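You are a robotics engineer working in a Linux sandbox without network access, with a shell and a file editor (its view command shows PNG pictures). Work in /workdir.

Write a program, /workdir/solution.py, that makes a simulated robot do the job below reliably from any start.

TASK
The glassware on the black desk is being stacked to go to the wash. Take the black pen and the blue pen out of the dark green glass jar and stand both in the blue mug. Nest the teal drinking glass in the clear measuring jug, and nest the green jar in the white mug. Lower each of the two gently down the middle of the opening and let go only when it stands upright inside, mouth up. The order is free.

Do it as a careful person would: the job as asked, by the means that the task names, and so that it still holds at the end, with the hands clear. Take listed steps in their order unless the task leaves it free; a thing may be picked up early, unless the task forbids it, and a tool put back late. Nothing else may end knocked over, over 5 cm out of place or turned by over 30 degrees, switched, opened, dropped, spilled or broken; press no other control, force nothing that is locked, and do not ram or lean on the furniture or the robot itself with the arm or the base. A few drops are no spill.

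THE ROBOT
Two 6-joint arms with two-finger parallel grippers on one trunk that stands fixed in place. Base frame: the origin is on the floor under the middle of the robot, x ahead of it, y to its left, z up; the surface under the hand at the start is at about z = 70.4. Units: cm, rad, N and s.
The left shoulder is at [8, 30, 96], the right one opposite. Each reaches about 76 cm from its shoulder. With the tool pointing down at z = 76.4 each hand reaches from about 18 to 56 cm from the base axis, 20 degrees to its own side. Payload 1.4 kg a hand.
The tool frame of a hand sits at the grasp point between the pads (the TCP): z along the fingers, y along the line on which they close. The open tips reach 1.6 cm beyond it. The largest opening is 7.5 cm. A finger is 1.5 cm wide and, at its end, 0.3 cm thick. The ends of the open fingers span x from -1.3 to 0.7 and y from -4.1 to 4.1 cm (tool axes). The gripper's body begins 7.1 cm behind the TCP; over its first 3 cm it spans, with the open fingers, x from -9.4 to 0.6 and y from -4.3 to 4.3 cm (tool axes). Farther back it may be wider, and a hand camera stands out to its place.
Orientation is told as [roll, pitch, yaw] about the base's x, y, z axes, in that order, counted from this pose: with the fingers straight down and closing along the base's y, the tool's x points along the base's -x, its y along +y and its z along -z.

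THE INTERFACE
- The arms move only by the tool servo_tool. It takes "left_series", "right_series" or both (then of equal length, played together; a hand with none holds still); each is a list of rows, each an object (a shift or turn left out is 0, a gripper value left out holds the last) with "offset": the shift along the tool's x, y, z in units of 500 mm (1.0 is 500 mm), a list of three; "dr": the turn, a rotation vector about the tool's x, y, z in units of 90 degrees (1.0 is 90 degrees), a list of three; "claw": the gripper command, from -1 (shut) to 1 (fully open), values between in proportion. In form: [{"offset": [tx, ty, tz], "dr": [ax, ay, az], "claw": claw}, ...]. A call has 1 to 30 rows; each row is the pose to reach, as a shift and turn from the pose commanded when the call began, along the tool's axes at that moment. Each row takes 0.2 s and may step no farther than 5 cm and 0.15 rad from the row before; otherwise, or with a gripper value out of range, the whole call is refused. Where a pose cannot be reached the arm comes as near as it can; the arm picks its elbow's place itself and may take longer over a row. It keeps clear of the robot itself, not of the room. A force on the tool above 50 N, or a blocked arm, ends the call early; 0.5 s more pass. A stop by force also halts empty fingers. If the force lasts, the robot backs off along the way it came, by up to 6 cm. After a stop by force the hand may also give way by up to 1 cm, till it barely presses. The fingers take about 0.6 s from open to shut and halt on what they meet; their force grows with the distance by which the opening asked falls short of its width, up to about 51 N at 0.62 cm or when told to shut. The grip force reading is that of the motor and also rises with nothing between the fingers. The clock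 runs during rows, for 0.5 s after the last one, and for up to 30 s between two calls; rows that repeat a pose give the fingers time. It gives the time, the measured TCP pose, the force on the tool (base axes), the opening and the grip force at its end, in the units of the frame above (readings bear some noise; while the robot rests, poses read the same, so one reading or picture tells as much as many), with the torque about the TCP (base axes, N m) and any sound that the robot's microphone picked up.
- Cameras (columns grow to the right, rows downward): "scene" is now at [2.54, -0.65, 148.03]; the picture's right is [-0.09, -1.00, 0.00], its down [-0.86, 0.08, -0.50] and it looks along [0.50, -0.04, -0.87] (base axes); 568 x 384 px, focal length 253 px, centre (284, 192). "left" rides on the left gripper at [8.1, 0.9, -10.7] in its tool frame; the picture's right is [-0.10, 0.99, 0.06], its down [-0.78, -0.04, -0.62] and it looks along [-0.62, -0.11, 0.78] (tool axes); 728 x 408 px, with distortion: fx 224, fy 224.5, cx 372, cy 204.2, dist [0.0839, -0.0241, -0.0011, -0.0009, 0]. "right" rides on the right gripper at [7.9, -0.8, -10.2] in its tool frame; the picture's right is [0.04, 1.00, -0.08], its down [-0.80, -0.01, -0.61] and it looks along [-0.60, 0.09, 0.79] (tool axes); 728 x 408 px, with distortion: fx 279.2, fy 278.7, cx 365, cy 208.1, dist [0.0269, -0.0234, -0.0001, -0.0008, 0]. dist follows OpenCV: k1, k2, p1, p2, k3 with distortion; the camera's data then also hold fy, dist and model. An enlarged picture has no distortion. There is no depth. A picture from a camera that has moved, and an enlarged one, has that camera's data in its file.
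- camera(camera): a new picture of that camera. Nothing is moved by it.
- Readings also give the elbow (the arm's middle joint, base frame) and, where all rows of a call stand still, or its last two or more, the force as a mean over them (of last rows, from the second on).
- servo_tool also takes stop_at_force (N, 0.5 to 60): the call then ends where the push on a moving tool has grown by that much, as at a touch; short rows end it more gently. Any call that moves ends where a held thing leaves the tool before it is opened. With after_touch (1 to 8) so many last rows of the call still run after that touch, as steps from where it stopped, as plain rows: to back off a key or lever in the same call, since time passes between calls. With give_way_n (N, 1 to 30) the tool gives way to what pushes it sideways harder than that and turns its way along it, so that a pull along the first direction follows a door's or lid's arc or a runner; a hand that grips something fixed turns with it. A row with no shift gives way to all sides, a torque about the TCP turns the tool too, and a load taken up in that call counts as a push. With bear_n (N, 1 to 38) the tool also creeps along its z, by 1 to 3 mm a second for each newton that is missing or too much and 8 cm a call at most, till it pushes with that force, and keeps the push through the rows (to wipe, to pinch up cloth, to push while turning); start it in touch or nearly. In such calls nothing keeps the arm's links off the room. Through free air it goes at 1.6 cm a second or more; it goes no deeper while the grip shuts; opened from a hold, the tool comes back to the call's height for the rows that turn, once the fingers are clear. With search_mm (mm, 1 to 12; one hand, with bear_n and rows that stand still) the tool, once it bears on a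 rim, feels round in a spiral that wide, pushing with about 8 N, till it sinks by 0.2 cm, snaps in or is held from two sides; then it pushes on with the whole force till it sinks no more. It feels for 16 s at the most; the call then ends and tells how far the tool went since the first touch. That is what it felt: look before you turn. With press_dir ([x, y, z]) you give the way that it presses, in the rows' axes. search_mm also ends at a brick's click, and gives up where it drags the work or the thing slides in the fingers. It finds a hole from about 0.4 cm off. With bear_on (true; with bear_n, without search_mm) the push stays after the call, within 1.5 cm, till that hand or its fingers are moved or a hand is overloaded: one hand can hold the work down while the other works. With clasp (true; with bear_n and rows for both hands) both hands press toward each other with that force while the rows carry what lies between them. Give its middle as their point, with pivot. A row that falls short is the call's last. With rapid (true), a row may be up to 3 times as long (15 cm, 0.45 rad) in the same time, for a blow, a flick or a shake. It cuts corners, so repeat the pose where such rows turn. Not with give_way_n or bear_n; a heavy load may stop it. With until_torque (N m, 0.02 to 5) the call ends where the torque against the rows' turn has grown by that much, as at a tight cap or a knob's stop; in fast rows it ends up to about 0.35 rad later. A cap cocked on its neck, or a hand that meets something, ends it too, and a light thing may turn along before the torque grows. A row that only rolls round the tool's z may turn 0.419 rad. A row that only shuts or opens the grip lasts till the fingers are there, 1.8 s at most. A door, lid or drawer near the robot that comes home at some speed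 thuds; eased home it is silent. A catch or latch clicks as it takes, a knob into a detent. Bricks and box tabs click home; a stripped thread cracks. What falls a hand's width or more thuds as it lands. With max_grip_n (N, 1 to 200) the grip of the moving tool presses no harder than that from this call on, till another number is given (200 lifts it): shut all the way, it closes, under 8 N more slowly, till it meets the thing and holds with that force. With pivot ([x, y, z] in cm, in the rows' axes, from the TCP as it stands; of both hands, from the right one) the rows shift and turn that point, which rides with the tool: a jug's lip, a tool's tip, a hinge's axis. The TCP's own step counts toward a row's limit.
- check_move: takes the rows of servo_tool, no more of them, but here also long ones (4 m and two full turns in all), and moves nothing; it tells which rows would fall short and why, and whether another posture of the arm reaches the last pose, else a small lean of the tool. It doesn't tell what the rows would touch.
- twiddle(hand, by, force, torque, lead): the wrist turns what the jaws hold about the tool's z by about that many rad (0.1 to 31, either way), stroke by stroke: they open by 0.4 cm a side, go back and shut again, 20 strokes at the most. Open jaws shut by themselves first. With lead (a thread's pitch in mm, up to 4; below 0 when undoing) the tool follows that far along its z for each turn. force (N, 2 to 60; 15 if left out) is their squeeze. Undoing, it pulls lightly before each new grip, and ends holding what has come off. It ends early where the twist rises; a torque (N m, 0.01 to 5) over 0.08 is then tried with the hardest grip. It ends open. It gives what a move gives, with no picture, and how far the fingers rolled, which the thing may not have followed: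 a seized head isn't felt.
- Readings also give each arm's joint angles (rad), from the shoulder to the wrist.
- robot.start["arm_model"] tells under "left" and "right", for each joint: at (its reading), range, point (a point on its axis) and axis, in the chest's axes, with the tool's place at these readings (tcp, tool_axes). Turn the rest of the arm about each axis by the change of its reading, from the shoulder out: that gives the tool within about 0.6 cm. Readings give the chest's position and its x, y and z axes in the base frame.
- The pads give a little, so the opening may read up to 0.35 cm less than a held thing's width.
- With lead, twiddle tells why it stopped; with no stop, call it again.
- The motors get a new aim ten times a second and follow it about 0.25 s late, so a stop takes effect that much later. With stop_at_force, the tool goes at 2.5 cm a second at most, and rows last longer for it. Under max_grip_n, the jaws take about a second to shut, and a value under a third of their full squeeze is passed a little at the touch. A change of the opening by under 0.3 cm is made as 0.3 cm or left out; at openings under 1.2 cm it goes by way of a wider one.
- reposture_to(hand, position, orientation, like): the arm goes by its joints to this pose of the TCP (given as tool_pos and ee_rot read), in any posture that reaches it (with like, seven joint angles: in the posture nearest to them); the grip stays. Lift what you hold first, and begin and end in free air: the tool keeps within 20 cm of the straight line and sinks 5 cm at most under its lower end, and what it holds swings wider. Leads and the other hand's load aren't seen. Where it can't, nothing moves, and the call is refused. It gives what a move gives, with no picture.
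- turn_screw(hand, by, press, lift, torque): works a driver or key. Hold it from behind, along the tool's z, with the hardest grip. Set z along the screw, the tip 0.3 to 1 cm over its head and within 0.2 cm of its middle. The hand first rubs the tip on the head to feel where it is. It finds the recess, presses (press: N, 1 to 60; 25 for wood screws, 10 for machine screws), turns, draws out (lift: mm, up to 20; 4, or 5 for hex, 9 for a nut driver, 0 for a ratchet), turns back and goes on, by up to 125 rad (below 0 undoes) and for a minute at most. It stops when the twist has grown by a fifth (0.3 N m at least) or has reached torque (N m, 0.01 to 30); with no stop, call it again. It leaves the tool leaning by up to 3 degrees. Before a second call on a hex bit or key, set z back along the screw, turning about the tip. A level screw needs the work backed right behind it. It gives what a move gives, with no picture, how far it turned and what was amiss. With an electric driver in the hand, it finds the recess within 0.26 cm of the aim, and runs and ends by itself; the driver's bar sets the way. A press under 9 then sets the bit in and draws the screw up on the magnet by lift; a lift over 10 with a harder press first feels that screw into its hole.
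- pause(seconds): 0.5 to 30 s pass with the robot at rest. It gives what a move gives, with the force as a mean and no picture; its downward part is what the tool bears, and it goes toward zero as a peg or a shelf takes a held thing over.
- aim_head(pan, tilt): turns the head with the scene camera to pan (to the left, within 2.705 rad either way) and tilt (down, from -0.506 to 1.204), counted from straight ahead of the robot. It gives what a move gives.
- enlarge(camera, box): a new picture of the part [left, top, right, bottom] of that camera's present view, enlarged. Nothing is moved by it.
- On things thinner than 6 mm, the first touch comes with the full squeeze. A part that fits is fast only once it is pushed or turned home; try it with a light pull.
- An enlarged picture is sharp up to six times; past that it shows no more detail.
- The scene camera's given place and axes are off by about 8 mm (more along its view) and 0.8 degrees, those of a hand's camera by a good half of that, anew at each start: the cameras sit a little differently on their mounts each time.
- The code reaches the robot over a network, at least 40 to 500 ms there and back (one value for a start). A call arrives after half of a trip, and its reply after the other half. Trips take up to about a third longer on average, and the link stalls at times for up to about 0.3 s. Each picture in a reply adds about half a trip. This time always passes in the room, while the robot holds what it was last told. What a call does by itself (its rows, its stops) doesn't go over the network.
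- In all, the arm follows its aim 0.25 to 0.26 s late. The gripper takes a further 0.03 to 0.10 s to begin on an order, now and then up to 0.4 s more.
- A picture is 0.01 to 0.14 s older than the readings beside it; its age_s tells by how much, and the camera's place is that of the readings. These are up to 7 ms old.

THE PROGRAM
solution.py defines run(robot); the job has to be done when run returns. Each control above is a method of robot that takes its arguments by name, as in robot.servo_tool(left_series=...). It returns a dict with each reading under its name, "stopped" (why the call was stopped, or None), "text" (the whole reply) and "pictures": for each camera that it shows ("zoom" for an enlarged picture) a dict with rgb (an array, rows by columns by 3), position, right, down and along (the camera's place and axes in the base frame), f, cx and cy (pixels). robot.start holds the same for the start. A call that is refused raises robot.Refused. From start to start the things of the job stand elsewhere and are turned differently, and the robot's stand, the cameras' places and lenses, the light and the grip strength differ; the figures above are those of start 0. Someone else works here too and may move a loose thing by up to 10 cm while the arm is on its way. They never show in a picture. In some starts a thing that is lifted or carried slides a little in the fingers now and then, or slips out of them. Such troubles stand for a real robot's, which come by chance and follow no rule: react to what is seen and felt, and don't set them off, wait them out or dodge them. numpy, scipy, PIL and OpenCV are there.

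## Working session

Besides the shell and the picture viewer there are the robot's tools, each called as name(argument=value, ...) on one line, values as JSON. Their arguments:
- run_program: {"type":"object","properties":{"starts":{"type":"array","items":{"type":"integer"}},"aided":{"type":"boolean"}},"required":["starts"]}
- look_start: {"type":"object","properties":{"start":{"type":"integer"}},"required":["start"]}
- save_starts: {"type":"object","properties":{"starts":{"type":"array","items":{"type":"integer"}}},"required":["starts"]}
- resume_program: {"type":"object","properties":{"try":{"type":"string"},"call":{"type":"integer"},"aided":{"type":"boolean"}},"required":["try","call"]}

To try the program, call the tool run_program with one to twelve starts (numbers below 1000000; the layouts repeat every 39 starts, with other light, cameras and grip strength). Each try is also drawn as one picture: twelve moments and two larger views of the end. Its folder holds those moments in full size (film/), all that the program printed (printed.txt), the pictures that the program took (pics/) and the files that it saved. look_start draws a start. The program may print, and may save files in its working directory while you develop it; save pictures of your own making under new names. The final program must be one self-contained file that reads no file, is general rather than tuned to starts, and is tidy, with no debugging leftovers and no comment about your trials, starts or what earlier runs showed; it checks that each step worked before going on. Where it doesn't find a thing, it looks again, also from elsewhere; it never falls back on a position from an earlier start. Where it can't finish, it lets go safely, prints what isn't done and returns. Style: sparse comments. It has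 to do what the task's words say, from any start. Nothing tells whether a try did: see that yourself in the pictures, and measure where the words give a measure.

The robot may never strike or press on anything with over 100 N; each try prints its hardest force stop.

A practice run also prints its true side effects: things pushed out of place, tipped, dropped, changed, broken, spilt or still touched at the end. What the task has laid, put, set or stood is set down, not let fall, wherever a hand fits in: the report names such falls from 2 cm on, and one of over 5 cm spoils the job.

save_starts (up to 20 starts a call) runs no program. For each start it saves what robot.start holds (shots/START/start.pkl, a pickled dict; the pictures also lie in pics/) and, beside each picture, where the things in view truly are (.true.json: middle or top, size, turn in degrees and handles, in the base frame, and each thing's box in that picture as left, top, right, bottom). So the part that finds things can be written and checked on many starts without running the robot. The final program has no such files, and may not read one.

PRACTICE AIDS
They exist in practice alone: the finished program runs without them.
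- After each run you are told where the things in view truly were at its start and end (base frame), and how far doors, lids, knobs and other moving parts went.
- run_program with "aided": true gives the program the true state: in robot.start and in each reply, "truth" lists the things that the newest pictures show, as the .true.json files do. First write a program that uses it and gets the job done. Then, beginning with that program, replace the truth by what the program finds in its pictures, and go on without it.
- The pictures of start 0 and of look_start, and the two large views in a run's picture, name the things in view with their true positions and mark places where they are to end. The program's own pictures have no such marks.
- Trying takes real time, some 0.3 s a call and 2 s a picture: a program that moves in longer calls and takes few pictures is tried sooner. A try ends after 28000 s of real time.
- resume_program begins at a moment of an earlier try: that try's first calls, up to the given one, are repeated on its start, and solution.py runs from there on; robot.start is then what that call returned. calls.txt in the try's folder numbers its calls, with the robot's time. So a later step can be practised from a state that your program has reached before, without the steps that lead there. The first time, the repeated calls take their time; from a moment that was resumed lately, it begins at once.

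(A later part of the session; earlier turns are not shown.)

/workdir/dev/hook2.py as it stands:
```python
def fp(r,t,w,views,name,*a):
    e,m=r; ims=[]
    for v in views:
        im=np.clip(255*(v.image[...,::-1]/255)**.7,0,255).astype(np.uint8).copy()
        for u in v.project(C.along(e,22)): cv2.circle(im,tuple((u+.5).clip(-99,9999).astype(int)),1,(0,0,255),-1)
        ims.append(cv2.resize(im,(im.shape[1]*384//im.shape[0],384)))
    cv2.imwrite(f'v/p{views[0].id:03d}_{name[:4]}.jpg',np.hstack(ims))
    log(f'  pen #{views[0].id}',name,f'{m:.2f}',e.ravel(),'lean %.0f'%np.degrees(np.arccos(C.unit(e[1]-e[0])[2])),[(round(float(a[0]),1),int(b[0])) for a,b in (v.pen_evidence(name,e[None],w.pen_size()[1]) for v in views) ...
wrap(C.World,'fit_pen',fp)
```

```bash
cd /workdir; ls; ls dev; cat build.sh; cat dev/mode.py; wc -l src/*.py; cat dev/hook.py; cat dev/drop.py
```

```text
build.sh
dev
mont.py
pics
runs
shots
solution.py
src
src_016
src_020
start0
tab.py
tab.txt
v
__pycache__
ba.py
ba_013_start2.pkl
ba_013_start33.pkl
ba_013_start8.pkl
cal.py
cal2.py
cf.py
chain.py
core.py
crop.py
cs.py
d30.py
drop.py
ed.py
em.py
err.py
err2.py
ev.py
feas.py
feas2.py
feas3.py
ff.py
fh.py
fr.py
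fv.py
gr.py
gv.py
hook.py
hook2.py
hp.py
ins.py
kin.py
lag.py
lg.sh
lp.py
lp2.py
mode.py
mont.py
off.py
ov.py
pc.py
poses.pkl
ps.sh
pt.py
shp.py
sm.sh
snap.py
sv.py
t1.pkl
t1.py
t2.py
t3.py
t4.py
t5.py
tc.py
tr.py
tt.py
vis.py
#!/bin/sh
cd /workdir; cat src/*.py > dev/core.py; python3 -c "import ast;ast.parse(open('dev/core.py').read())"
if [ "$1" = final ]; then grep -v '^ *log(' dev/core.py > solution.py; else printf "import sys; sys.path.insert(0,'/workdir/dev')\nfrom hook import run\n" > solution.py; fi
DROP=('glass','jar','blue pen','black pen'); TIP=0.5
def AFTER(g,side,thing):
    w=g.world; p=g.tool(side)[:3,3].copy(); p[2]=w.desk; g.loads[side]=None
    if thing in C.NESTS: w.held.pop(thing); w.known.remove(thing); w.leave(thing,w.seat(C.NESTS[thing]))
    else: w.homes[thing]='blue'
    log('>> drop',thing,g.tool(side)[:3,3])
    g.watch(p); th={}
    for c in ('scene','left','right'):
        w.observe(g.look(c,p,25))
        for t in CALLS[-1][2]['truth']:
            if t['name'] in('pen','pen jar','drinking glass'): th[t['name'],tuple(t['centre'])]=t
    for t in th.values(): log('   truth',t['name'],t['centre'],t.get('tilt'),t.get('yaw'))
    me=[t for t in th.values() if t['name']==dict(jar='pen jar',glass='drinking glass').get(thing,'pen') and t.get('tilt',0)>50]
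    for t in me[:1]:
        p=np.array(t['centre']); side=min(C.SIDES,key=lambda s:C.norm(p-C.shoulder(s)))
        for turn in(-.5,.5):
            g.peer(side,p,p-17*C.level(C.bearing(p-C.shoulder(side))+turn)+20*C.UP,0,0); w.observe(g.look(side,p,11))
exec(open('/workdir/dev/drop.py').read())
def work(j):
    j.rig.survey()
    def pen():
        j.find_pens(j.rig.circle('jar'),'jar'); j.pick_pen('jar')
        n=[n for n in C.PENS if j.world.homes[n] in C.SIDES][0]; j.stand_pen(n,'blue')
    for f in (lambda:j.nest('glass'),pen,pen,lambda:j.nest('jar')):
        try: f()
        except C.Setback as e: log('>>',e)
C.Job.work=work
   234 src/a_geometry.py
   200 src/b_pictures.py
   501 src/c_world.py
   110 src/d_plan.py
   332 src/e_rig.py
   596 src/g_job.py
  1973 total
"""Development wrapper: logs the program's steps and saves annotated views."""
import sys,time,pickle,traceback,numpy as np,cv2,os,copy
sys.path.insert(0,'/workdir/dev')
import core as C
np.set_printoptions(precision=2,suppress=True,linewidth=200)
LOG=[]; N=[0]; CALLS=[]; RIG=[]
def log(*a): LOG.append(' '.join(map(str,a))); open('log.txt','a').write(LOG[-1]+'\n')
def draw(w,v):
    im=np.clip(255*(v.image[...,::-1]/255)**.7,0,255).astype(np.uint8).copy()
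    im[v.covered>.5]//=np.array([1,1,2],np.uint8)
    for k in v.frames:
        t=w.trace(v,k)
        if len(t.part):
            d,n,c=v.edges(t,3)
            for u,g in zip(t.pixels,(c>0)&(abs(d)<1.3*n)): cv2.circle(im,tuple((u+.5).astype(int)),2,(0,255,0) if g else (0,0,255),-1)
    return im
def wrap(cls,name,after):
    if not hasattr(cls,name): return
    f=getattr(cls,name)
    def g(*a,**k):
        t=time.process_time(); r=f(*a,**k); after(r,time.process_time()-t,*a,**k); return r
    setattr(cls,name,g)
def vinit(r,t,v,*a): v.id=len(CALLS)
wrap(C.View,'__init__',vinit)
def obs(r,t,w,v,kinds=None):
    os.makedirs('v',exist_ok=True); cv2.imwrite(f'v/{v.id:03d}.jpg',draw(w,v))
    log(f'  obs #{v.id}',v.camera,f'f{v.focal:.0f}',' '.join(f'{k}:{s:.2f}/{n}' for k,(s,n) in v.matches.items()),f'desk {w.desk:.2f}',*([np.round(w.state[w.at[v.camera,'rest']]/w.RESIDUAL,1)] if v.camera!='scene' else []),f'{t:.1f}s')
wrap(C.World,'observe',obs)
wrap(C.World,'candidates',lambda r,t,w,v,k,l=0:log(f'  cand #{v.id}',k,[np.r_[f[:2],h,l*C.bearing(a)].round(1).tolist() for f,a,h in r[:3]],f'{t:.1f}s'))
wrap(C.World,'adopt',lambda r,t,w,v,k,*p:log('  adopt',k,r))
wrap(C.World,'fit_mount',lambda r,t,w,s,v:log('  mount',s,w.mounts[s]))
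def state(w): return ' '.join(f'{k}{np.r_[w.foot(k),w.height(k)]}' for k in w.known)
def syn(r,t,w,v):
    log('SYNTH',r and (w.synth[:3,3],C.turn_of(w.synth)[2].round(2)),f'{t:.1f}s',state(w))
wrap(C.World,'fit_synth',syn)
wrap(C.Planner,'route',lambda r,t,p,a,b,*x,**k:log('  route',p.side,a[:3,3].round(0),*[x[:3,3].round(0) for x in r],'head %.2f pitch %.2f'%(C.bearing(b[:3,1])-np.pi/2,np.arccos(-b[2,2])),f'{t:.1f}s'))
wrap(C.Rig,'settle',lambda r,t,g,s,goal,*a:log(f'  settled #{len(CALLS)}',s,C.difference(g.tool(s),goal)[0],np.degrees(C.difference(g.tool(s),goal)[1]).round(1),'F',g.reading[s+'_wrist_force']))
wrap(C.Rig,'grip',lambda r,t,g,s,o,**k:log(f'  grip #{len(CALLS)}',s,round(o,2),'->',g.opening(s),g.reading[s+'_grip_force']))
wrap(C.Rig,'__init__',lambda r,t,g,*a:RIG.append(g))
C.print=lambda *a:log(f'>> #{len(CALLS)}',*a); C.log=lambda *a:log(f' . #{len(CALLS)}',*a)
if os.path.exists('/workdir/dev/hook2.py'): exec(open('/workdir/dev/hook2.py').read())
SNAPS=[]; JOB=[]; JOBS={}
wrap(C.Job,'__init__',lambda r,t,j,*a:JOB.append(j))
_rec=C.Job.recover
def _r(j):
    rig={k:v for k,v in j.rig.__dict__.items() if k not in('robot','world')}
    JOBS[len(CALLS)]=pickle.dumps((j.world.__dict__,rig,{k:v for k,v in j.__dict__.items() if k not in('rig','world','troubles')})); log(f' . #{len(CALLS)} saved job')
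    return _rec(j)
C.Job.recover=_r
def restore(run,call):
    w,r,d=pickle.loads(pickle.load(open(f'/workdir/runs/{run}/jobs.pkl','rb'))[call])
    def init(j,robot):
        j.rig=C.Rig.__new__(C.Rig); j.rig.__dict__.update(r); j.world=j.rig.world=C.World(); j.world.__dict__.update(w); j.rig.robot=robot
        j.troubles=(C.Setback,robot.Refused); j.__dict__.update(d); RIG.append(j.rig); JOB.append(j)
    C.Job.__init__=init; C.Rig.survey=lambda s:None
if os.path.exists('/workdir/dev/mode.py'): exec(open('/workdir/dev/mode.py').read())
_cf=C.World.confirm
def _g(w,views,kinds,slack): SNAPS.append((len(CALLS),copy.deepcopy(w.__dict__),list(kinds),slack)); return _cf(w,views,kinds,slack)
C.World.confirm=_g
class Proxy:
    def __init__(s,r): s.r=r; s.start=r.start; s.Refused=r.Refused
    def __getattr__(s,n):
        def f(**k):
            r=getattr(s.r,n)(**k); c=dict(r); c['pictures']={a:dict(p,rgb=cv2.imencode('.png',p['rgb'])[1]) for a,p in r.get('pictures',{}).items()}; CALLS.append((n,k,c))
            if r.get('stopped'): log(f'!! #{len(CALLS)} stopped',r['stopped'])
            for l in r['text'].split('\n'):
                if 'sound' in l or 'heard' in l: log(f'!! #{len(CALLS)}',l)
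            return r
        return f
def run(robot):
    t=time.time()
    try: C.run(Proxy(robot))
    except Exception: log(traceback.format_exc()); print(traceback.format_exc()[-200:])
    if RIG: log('END',state(RIG[0].world),f'real {time.time()-t:.0f}s')
    print('\n'.join(l[:90] for l in LOG if l[:2] in('>>','!!'))[-450:])
    pickle.dump(JOBS,open('jobs.pkl','wb'))
    pickle.dump(SNAPS,open('snaps.pkl','wb'))
    pickle.dump((robot.start,CALLS),open('calls.pkl','wb'))
# practice for the recovery: the wrapper opens the fingers part way through a carry
DROPPED=set(); ARM=[None]; RNG=np.random.default_rng()
_tr=C.Rig.travel; _sd=C.Rig.send
def tr(g,side,goal,spare=()):
    w=g.world; held=[k for k,(s,_) in w.held.items() if s==side]+[n for n,h in w.homes.items() if h==side]
    if held and held[0] in DROP and held[0] not in DROPPED: ARM[0]=held[0]
    return _tr(g,side,goal,spare)
def sd(g,side,commands,*a,**k):
    if not ARM[0]: return _sd(g,side,commands,*a,**k)
    thing=ARM[0]; ARM[0]=None; DROPPED.add(thing)
    _sd(g,side,commands[:int(len(commands)*RNG.uniform(.3,.65))],*a,**k)
    if thing in C.NESTS and TIP:
        T=g.command[side]; _sd(g,side,C.between(T,C.moved(T,(0,0,1),TIP*C.level(RNG.uniform(0,6.3))),np.arange(1,8)/7))
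    g.asked[side]=4; _sd(g,side,np.array([g.command[side]]*5)); g.asked[side]=0; _sd(g,side,np.array([g.command[side]]*5))
    AFTER(g,side,thing)
    raise C.Setback('test drop of '+thing)
C.Rig.travel=tr; C.Rig.send=sd
```

```bash
cd /workdir; cat src/a_geometry.py src/b_pictures.py
```

```text
"""Stack the glassware: pens into the blue mug, jar into the white mug, glass into the jug.

The outlines of the five vessels are fitted in every picture. One Kalman filter turns these fits
into the vessels' places and the errors of cameras and arms. Units: cm, rad, N. Poses are 4 x 4.
"""
from collections import namedtuple

import cv2
import numpy as np
from numpy.linalg import inv, norm
from scipy.spatial.transform import Rotation

SIDES = {'left': 1, 'right': -1}
UP = np.array([0.0, 0.0, 1.0])
TOOL_DOWN = np.diag([-1.0, 1.0, -1.0, 1.0])
FULL_OPENING, EMPTY = 7.5, 0.08
UPPER_ARM, FOREARM, WRIST_LINK = 26.4, 25.23, 7.4
JOINT_GAINS = {'left': np.radians([-0.32, 0.29, -0.05, -0.19, -0.36, -0.23]),  # true less read, per rad
               'right': np.radians([-0.3, 0.2, -0.05, -0.23, -0.2, -0.37])}
JOINT_PLAY = np.array([0.4, 2.6, 1.4, 1.2, 0.7, 0.7]) / 1e4  # from friction, per cm of reach
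JOINT_SAG = np.array([0, 2.2, 2.2, 5, 5, 5]) / 1e4  # under a vessel, per cm of lever

# Proportions, as fractions of the vessel's own height; then its usual height.
Shape = namedtuple('Shape', 'mouth lip foot heel wall floor handle height')
SHAPES = {
    'glass': Shape(0.279, 0.008, 0.239, 0.022, 0.025, 0.075, 0.0, 13.1),
    'blue': Shape(0.419, 0.014, 0.395, 0.044, 0.046, 0.105, 0.82, 9.5),
    'white': Shape(0.421, 0.013, 0.402, 0.046, 0.046, 0.105, 0.82, 9.5),
    'jar': Shape(0.271, 0.015, 0.264, 0.019, 0.020, 0.075, 0.0, 12.0),
    'jug': Shape(0.407, 0.004, 0.321, 0.030, 0.020, 0.030, 0.70, 14.6),
}
NAMES = {'glass': 'teal glass', 'blue': 'blue mug', 'jar': 'green jar', 'white': 'white mug',
         'jug': 'measuring jug', 'blue pen': 'blue pen', 'black pen': 'black pen'}
NESTS = {'glass': 'jug', 'jar': 'white'}
PENS = ('blue pen', 'black pen')
PEN_LENGTH, PEN_RADIUS = 1.25, 0.04  # in jar heights
SYNTH_DESK = 77.6  # the synthesizer's measures hold for this desk height and scale with it


class Setback(Exception):
    """A step did not work as planned."""


class OutOfReach(Setback):
    """Neither hand can get at a thing as everything stands now."""


# ---------------------------------------------------------------------------------- geometry

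def vec(*parts):
    return np.stack(np.broadcast_arrays(*parts), -1).astype(float)


def unit(v):
    return v / (norm(v, axis=-1, keepdims=True) + 1e-12)


def grid(*axes):
    return [a.ravel() for a in np.meshgrid(*axes, indexing='ij')]


def pose(shift=(0, 0, 0), turn=(0, 0, 0)):
    shift, turn = np.broadcast_arrays(np.asarray(shift, float), np.asarray(turn, float))
    out = np.tile(np.eye(4), shift.shape[:-1] + (1, 1))
    out[..., :3, 3] = shift
    out[..., :3, :3] = Rotation.from_rotvec(turn.reshape(-1, 3).copy()).as_matrix().reshape(
        turn.shape + (3,))
    return out


def turn_of(T):
    return Rotation.from_matrix(T[..., :3, :3].reshape(-1, 3, 3)).as_rotvec().reshape(
        T.shape[:-2] + (3,))


def moved(T, shift=(0, 0, 0), turn=(0, 0, 0)):
    """T shifted, and turned about its own origin, in base axes."""
    out = pose(shift, turn) @ T
    out[..., :3, 3] = T[..., :3, 3] + shift
    return out


def difference(start, end):
    return end[..., :3, 3] - start[..., :3, 3], turn_of(end @ inv(start))


def between(start, end, parts):
    shift, turn = difference(start, end)
    parts = np.asarray(parts)[:, None]
    return moved(start[..., None, :, :], shift[..., None, :] * parts, turn[..., None, :] * parts)


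def apply(T, points):
    return np.asarray(points) @ np.swapaxes(T[..., :3, :3], -1, -2) + T[..., None, :3, 3]


def leaning(axis):
    """The smallest turn that takes the vertical to this axis."""
    return unit(np.cross(UP, axis)) * np.arccos(np.clip(axis[..., 2:], -1, 1))


def tool_pose(place, heading, pitch):
    return pose(place, vec(0, 0, heading)) @ pose(turn=vec(0, -np.asarray(pitch), 0)) @ TOOL_DOWN


def bearing(v):
    return np.arctan2(v[..., 1], v[..., 0])


def level(angle):
    return vec(np.cos(angle), np.sin(angle), 0)


def along(ends, count):
    """Evenly spaced points on segments."""
    parts = (np.arange(count)[:, None] + 0.5) / count
    return ends[..., :1, :] * (1 - parts) + ends[..., 1:, :] * parts


def axis_frame(ends):
    """The frame of a thing with z from its foot to its top; if it lies flat, x points down."""
    axis = unit(ends[..., 1, :] - ends[..., 0, :])
    return pose(ends[..., 0, :], vec(0, 0, bearing(axis))) @ pose(turn=vec(0, np.arccos(axis[..., 2]), 0))


def segment_gap(points, ends):
    way = ends[1] - ends[0]
    part = np.clip((points - ends[0]) @ way / (way @ way), 0, 1)
    return norm(points - ends[0] - part[..., None] * way, axis=-1)


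# -------------------------------------------------------------------------------------- arms

Posture = namedtuple('Posture', 'points axes angles room')
CAMERA_BALL = 11


def other(side):
    return 'left' if side == 'right' else 'right'


def shoulder(side):
    return np.array([6.0, 30.0 * SIDES[side], 96.0])


def posture(side, T):
    """Joint points, axes and angles, and the room left before a joint or the reach runs out."""
    wrist = apply(T, [[-4.4, 0, -16.63]])[..., 0, :]
    swing = bearing(wrist - shoulder(side))
    out, across = level(swing), level(swing + np.pi / 2)

    def ray(angle):
        return out * np.sin(angle)[..., None] + UP * np.cos(angle)[..., None]

    x, y, z = (T[..., :3, i] for i in range(3))
    dip = np.arctan2((z * out).sum(-1), z[..., 2]) % (2 * np.pi)
    root, knuckle = shoulder(side) + 2 * out, wrist - WRIST_LINK * ray(dip)
    span = norm(knuckle - root, axis=-1)
    bend = np.arccos(np.clip((span**2 - UPPER_ARM**2 - FOREARM**2) / (2 * UPPER_ARM * FOREARM),
                             -1, 1))
    lift = (np.arctan2(((knuckle - root) * out).sum(-1), (knuckle - root)[..., 2])
            - np.arctan2(FOREARM * np.sin(bend), UPPER_ARM + FOREARM * np.cos(bend)))
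    top = ray(dip - np.pi / 2)
    yaw = np.arcsin(np.clip((z * across).sum(-1), -1, 1))
    roll = np.arctan2((y * top).sum(-1), -(x * top).sum(-1))
    room = np.min([(51.35 - span) / 6, 2.75 - bend, lift + 1.3, 1.8 - abs(swing),
                   1.52 - abs(dip - lift - bend - 0.24), 1.35 - abs(yaw), 2.0 - abs(roll),
                   (((wrist - root) * out).sum(-1) - 3) / 20], axis=0)
    points = np.stack([root - 2 * out, root, root + UPPER_ARM * ray(lift), knuckle,
                       wrist + 4 * top, wrist], -2)
    axes = np.stack([UP + 0 * out, across, across, across, top, z], -2)
    return Posture(points, axes, vec(swing, lift, bend - 1.5, dip - lift - bend, yaw, roll), room)


def jacobian(side, T):
    """Shift and turn of the tool, in a row for each joint."""
    points, axes = posture(side, T)[:2]
    return np.concatenate([np.cross(axes, T[..., None, :3, 3] - points), axes], -1)


def turned(side, T, steps):
    return moved(T, *np.split(steps @ jacobian(side, T), 2))


def joint_steps(side, start, end):
    middle = between(start, end, [0.5])[0]
    return np.concatenate(difference(start, end)) @ np.linalg.pinv(jacobian(side, middle))


def finger_balls(opening):
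    rows = [(0.3, 1.3, 0.3), (-0.6, 1.3, 0.3), (0.2, 0, 0.35), (-1.7, 0, 0.35), (0.1, -1.4, 0.45),
            (-1.4, -1.4, 0.45), (-3, -1.4, 0.45), (-0.2, -3, 0.8), (-2.2, -3, 0.8), (-4.3, -3, 0.8)]
    return np.array([(x, s * (opening / 2 + r), z, r) for x, z, r in rows for s in (1, -1)])


def body_balls(side, T, opening):
    """Centres and radii of balls that cover the hand behind its fingers, and the arm."""
    wide = max(opening / 2 + 0.5, 2.1)
    hand = np.array([(x, y, -6.6, 2.3) for x in (-1.4, -4.4, -7.5) for y in (-wide, wide)]
                    + [(-4.4, 0, -10.5, 3.1), (-4.4, 0, -13.5, 3.1), (-8.5, 0, -9.3, 2.0),
                       (1, 0, -12.2, 1.4), (4, 0, -12.2, 1.6), (8.2, 0.9 * SIDES[side], -12.2, 2.3)])
    joints = posture(side, T).points
    links = [joints[..., [i], :] + (joints[..., [i + 1], :] - joints[..., [i], :]) * t
             for i in (1, 2) for t in (0, 0.2, 0.4, 0.6, 0.8)][2:]
    centres = np.concatenate([apply(T, hand[:, :3])] + links + [joints[..., 3:, :]], -2)
    return centres, np.r_[hand[:, 3], 4, 4, 5, 5.5, 5, 4, 3.5, 3.5, 4, 4, 3.5]


def finger_hulls(opening):
    corners = np.array([(0.5, 0, 1.6), (-0.9, 0, 1.6), (0.5, 0.3, 1.6), (0.5, 2.3, -4.6),
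                        (0.5, 2.5, -7), (0.5, 0, -7), (-9, 0, -6.2), (-9, 2.5, -6.2)])
    rail = [(x, y, z) for x in (0.6, -9.4) for y in (-4.5, 4.5) for z in (-6.1, -13)]
    return [(corners + (0, opening / 2, 0)) * (1, s, 1) for s in (1, -1)] + [np.array(rail)]


def finger_edges(side):
    """Points and directions along the edges of the open fingers that their camera sees."""
    chain = [(-4.43, 0.19, -2.5), (-0.79, 0.05, 1.6), (0.46, 0.05, 1.6), (0.46, 0.3, 1.6),
             (0.46, 0.79, -1.3), (0.46, 2.21, -4.6), (0.46, 2.47, -6)]
    lines = [(a, b, n, s) for s in (1, -1) for a, b, n in zip(chain, chain[1:], (10, 3, 1, 6, 8, 4))]
    lines.append(((0.46, 0, -6.25), (0.46, 2.47, -6.25), 8, -SIDES[side]))
    points, ways = [], []
    for a, b, n, s in lines:
        a, b = (np.array([a, b]) + (0, FULL_OPENING / 2, 0)) * (1, s, 1)
        points += [a + (b - a) * (i + 0.5) / n for i in range(n)]
        ways += [unit(b - a)] * n
    return np.array(points), np.array(ways)


def read_pose(reading, side):
    turn = Rotation.from_euler('xyz', reading[side + '_ee_rot']).as_rotvec()
    return pose(reading[side + '_tool_pos'], turn) @ TOOL_DOWN


# ---------------------------------------------------------------------------------- pictures

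def likeness(kind, image):
    """About 1 on the vessel's colour and 0 elsewhere; for the pale ones, a brightness."""
    r, g, b = image[..., 0], image[..., 1], image[..., 2]
    if kind == 'glass':
        value = np.minimum(np.minimum(g, b) - r, 3.5 * (g - 0.6 * b)) / (g + 15) / 0.2 - 0.3
    elif kind == 'blue':
        value = np.minimum(b - g, 0.7 * (b - r)) / (b + 15) / 0.2 - 0.6
    elif kind == 'jar':
        value = np.minimum(g - b, 2.2 * g - 2 * r) / (g + 10) / 0.26 - 0.15
    else:
        return np.log(image.min(-1) + 12) / (0.8 if kind == 'white' else 0.3)
    return np.clip(value, 0, 1)


def saturated(step):
    step = (step - 0.03).clip(0)
    return step / (step + 0.12)


def sample(image, pixels, outside=None):
    flat = np.clip(pixels, -9, 4000).astype(np.float32).reshape(-1, pixels.shape[-2], 2)
    border = {'borderMode': cv2.BORDER_REPLICATE} if outside is None else {'borderValue': outside}
    parts = [cv2.remap(image, flat[i:i + 30000], None, cv2.INTER_LINEAR, **border)
             for i in range(0, len(flat), 30000)]
    return np.concatenate(parts).reshape(pixels.shape[:-1] + image.shape[2:])


def outline(kind, eye, n=8):
    """Outline of a vessel of height 1 as seen from eye: points, normals, validity, part.

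    The parts are 0 rim, 1 foot, 2 sides, 3 the blue mug's near lip.
    """
    shape = SHAPES[kind]
    eye = eye[..., None, :]
    slope, above, below = shape.mouth - shape.foot, eye[..., 2] > 1, eye[..., 2] < 0
    flank = np.arccos(np.clip((shape.foot + slope * eye[..., 2]) / norm(eye[..., :2], axis=-1),
                              -1, 1))
    rise, arc = (np.arange(n) + 0.5) / n, (np.arange(2 * n) + 0.5) / n - 1
    near, far = flank * arc, np.pi + (np.pi - flank) * arc
    angle = bearing(eye) + np.concatenate(
        [np.where(above, far, near), np.where(below, far, near),
         flank + 0 * rise, 0 * rise - flank, 2.2 * rise - 1.1 + 0 * flank], -1)
    part = np.repeat([0, 1, 2, 3], [2 * n, 2 * n, 2 * n, n])
    high = np.r_[np.ones(2 * n), np.zeros(2 * n), rise, rise, np.ones(n)]
    rounding = shape.heel + high * (shape.lip - shape.heel)
    radius = shape.foot + high * slope - rounding
    rounding[part == 3] *= -0.5
    cos, sin = np.cos(angle), np.sin(angle)
    points = core = vec(radius * cos, radius * sin, shape.heel + high * (1 - shape.lip - shape.heel))
    sign = np.where(np.where(part == 1, ~below, above), 1, -1)[..., None]
    for _ in range(2):
        normals = unit(np.where(part[:, None] == 2, vec(cos, sin, -slope),
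                                sign * np.cross(vec(-sin, cos, 0), eye - points)))
        points = core + rounding[:, None] * normals
    lip_shows = (eye[..., 2] > 1.3) & (kind == 'blue')
    return points, normals, (part == 0) | np.where(part == 3, lip_shows, flank > 0.5), part


def behind(kind, frame, eye, points):
    """Which points the vessel in this frame hides from eye."""
    back = inv(frame)
    start = apply(back, points)
    way = apply(back, [eye]) - start + 1e-9
    ends = np.sort([-start[..., 2] / way[..., 2], (1.02 - start[..., 2]) / way[..., 2]], 0).clip(0, 1)
    nearest = -(start * way)[..., :2].sum(-1) / (way[..., :2]**2).sum(-1)
    hit = start + np.clip(nearest, *ends)[..., None] * way
    out, shape = start + ends[1][..., None] * way, SHAPES[kind]
    inside = np.maximum(norm(start[..., :2], axis=-1), norm(out[..., :2], axis=-1)) < shape.mouth - 0.06
    return (ends[0] < ends[1]) & (norm(hit[..., :2], axis=-1) < shape.mouth + 0.02) & ~inside


class View:
    """A white-balanced pinhole picture, with the readings that go with it."""

    def __init__(self, camera, picture, reading):
        self.camera, self.reading = camera, reading
        axes = np.stack([picture['right'], picture['down'], picture['along']], 1)
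        self.told = self.pose = pose(picture['position'], Rotation.from_matrix(axes).as_rotvec())
        self.focal, self.centre = picture['f'], np.array([picture['cx'], picture['cy']]) - 0.5
        self.tools = {side: read_pose(reading, side) for side in SIDES}
        image = np.asarray(picture['rgb'], np.float32)
        small = cv2.resize(image, None, fx=0.25, fy=0.25, interpolation=cv2.INTER_AREA).reshape(-1, 3)
        shade, cast = small.mean(1), np.ones(3, np.float32)
        for tint in (0.5, 0.25):
            grey = (shade > 15) & (shade < 150) & (np.ptp(small / cast, axis=1) < tint * shade)
            if grey.any():
                cast = np.median(small[grey] / shade[grey, None], 0)
        self.image = cv2.GaussianBlur(image / cast, (0, 0), 0.7)
        self.covered = np.zeros(image.shape[:2], np.float32)
        self.maps, self.frames, self.matches = {}, {}, {}

    @property
    def eye(self):
        return self.pose[:3, 3]

    def project(self, points, camera_pose=None):
        T = self.pose if camera_pose is None else camera_pose
        local = (points - T[..., None, :3, 3]) @ T[..., :3, :3]
        return self.centre + self.focal * local[..., :2] / np.maximum(local[..., 2:], 1e-3)

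    def shows(self, pixels):
        return sample(self.covered, pixels, 1) < 0.5

    def unhidden(self, points, own=None):
        """Which points no vessel hides, other than their own."""
        shown = np.ones(points.shape[:-1], bool)
        for kind, frame in self.frames.items():
            if kind != own:
                way, size = apply(frame, [[0, 0, 0.5]])[0] - self.eye, 0.7 * norm(frame[:3, 2])
                near = unit(points - self.eye) @ way > np.sqrt(max(way @ way - size**2, 0))
                shown[near] &= ~behind(kind, frame, self.eye, points[near])
        return shown

    def colour(self, kind, pixels):
        if kind not in self.maps:
            self.maps[kind] = likeness(kind, self.image)
        return sample(self.maps[kind], pixels)

    def contrast(self, kind, part, pixels, outward):
        """How much more like the vessel the picture is inside an edge than outside."""
        def step(name):
            return self.colour(name, pixels - outward) - self.colour(name, pixels + outward)

        value = step(kind)
        if kind == 'blue':
            value = np.select([part == 0, part == 3], [np.maximum(value, step('white')), -value], value)
        return np.clip(value, -0.3, 1)

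    def top_colours(self, kind):
        """How much like the vessel the picture is at spots all over its top part."""
        angles, radii, highs = grid(np.arange(12) * np.pi / 6, (0.4, 0.8), (0.8, 0.88, 0.96))
        points = apply(self.frames[kind], level(angles) * SHAPES[kind].mouth * radii[:, None] + vec(0, 0, highs))
        pixels = self.project(points)
        return self.colour(kind, pixels)[self.shows(pixels) & (self.unhidden(points, kind) | (kind == 'glass'))]

    def edges(self, trace, reach):
        """Distance along each normal to the vessel's edge, its noise, and how clear that edge is."""
        kind, _, part, pixels, normals, scale = trace
        noise, tangents = np.hypot(0.8, 0.07 * scale), normals[:, ::-1] * (1, -1)
        # Before a bright background, reflections hide the jar's outermost green.
        shades = sample(self.image, pixels + np.multiply.outer((-0.9, -0.15, 0.1), scale * normals))[..., 1]
        glare = (kind == 'jar') * scale * np.clip(1.5 * shades[1:].max(0) / np.median(shades[0] + 1) - 2, 0, 1)
        steps = np.arange(-round(reach * noise + 0.45 * glare.max()) - 1, reach * noise + 1.5, 0.5)[:, None]
        noises, line = np.hypot(noise, 0.25 * glare * (steps < 0)), pixels + steps[..., None] * normals
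        slope = norm(sum(s * np.sqrt(sample(self.image, line + 0.75 * s * normals + k * tangents) + 30)
                         for k in (-1.5, 0, 1.5) for s in (1, -1)), axis=-1)
        clear = self.contrast(kind, part, line, np.maximum(2.5, 0.22 * scale + 0.1 * glare)[:, None] * normals)
        peak = (slope[1:-1] >= slope[:-2]) & (slope[1:-1] > slope[2:])
        merit = peak * (np.sqrt(slope) * clear.clip(0) / (1 + (steps / noises / reach)**2))[1:-1]
        i, j = merit.argmax(0) + 1, np.arange(len(pixels))
        a, b, c = slope[i - 1, j], slope[i, j], slope[i + 1, j]
        distance = steps[i, 0] + 0.25 * np.clip((c - a) / (abs(2 * b - a - c) + 1e-6), -1, 1)
        return distance, noises[i, j], clear[i, j] * (clear[i, j] > 0.2) * (merit.max(0) > 0)

    def pen_evidence(self, name, ends, radius, mates=()):
        """For pens from foot to cap: the sum of what speaks for them, and how much of them shows."""
        axes = ends[:, 1:] - ends[:, :1]
        points = ends[:, :1] + np.r_[np.linspace(0.06, 0.78, 14), np.linspace(0.82, 1.07, 7)][:, None] * axes
        sight = unit(ends[:, 1:] - self.eye)
        aside = unit(np.cross(axes, sight))
        tips = ends[:, :1] + 1.09 * axes + np.cross(sight, aside) * (
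            radius * abs((sight * unit(axes)).sum(-1, keepdims=True)) + np.c_[[-0.15, -0.45, 0.15, 0.45]])
        pixels, tips = self.project(points), self.project(tips)
        aside = self.project(points + radius * aside) - pixels
        shown = self.shows(pixels) & self.unhidden(points)
        for foot, top in mates:
            shown &= ((segment_gap(pixels, self.project(np.array([foot, 1.09 * top - 0.09 * foot])))
                       > 1.3 * norm(aside, axis=-1)) | (norm(ends[:, 1:] - self.eye, axis=-1) < norm(top - self.eye)))
        colours = np.array([sample(self.image, pixels + k * aside) for k in (-1.6, -0.5, 0.5, 1.6)])
        steps = norm(np.diff(np.log(colours + 20), axis=0), axis=-1)
        sides = saturated(steps[::2] - 0.5 * steps[1])
        body = colours[1:3].mean(0)
        blue = likeness('blue', body)
        like = (1 - blue) * (1 - likeness('jar', body)) * np.clip(3 - body.mean(-1) / 50, 0, 1)
        if name == 'blue pen':
            like[:, 14:] = blue[:, 14:]
        value = like * (0.9 * sides.min(0) + 0.1 * sides.max(0)) - 0.7 * (1 - like)
        end = saturated(norm(np.subtract(*np.split(np.log(sample(self.image, tips) + 20), 2, 1)), axis=-1))
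        end_shown = 4 * shown[:, -1] * self.shows(tips).all(1)
        return ((value * shown).sum(1) + end_shown * (1.5 * end.mean(1) - 0.5) * value[:, -3:].mean(1).clip(0.2),
                shown.sum(1) + end_shown)

    def changes(self, earlier):
        """From 0 to 1, how much the fine detail differs from an earlier view from the same place."""
        pixels = vec(*np.indices(self.covered.shape)[::-1])
        pixels = earlier.centre + (pixels - self.centre) * earlier.focal / self.focal
        change = np.log((self.image + 20) / (sample(earlier.image, pixels) + 20))
        change = norm(cv2.GaussianBlur(change, (0, 0), 1) - cv2.GaussianBlur(change, (0, 0), 5), axis=-1)
        change = cv2.GaussianBlur(change, (0, 0), 1.5)
        return (change / np.median(change) / 2 - 1).clip(0, 1) * earlier.shows(pixels) * (1 - self.covered)

    def edge_field(self):
        """Edge direction (doubled angle) times a saturating strength."""
        down, right = np.gradient(np.log(self.image.mean(2) + 10))
        return np.dstack([right**2 - down**2, 2 * right * down]) / (
            right**2 + down**2 + 0.04**2)[..., None]
```

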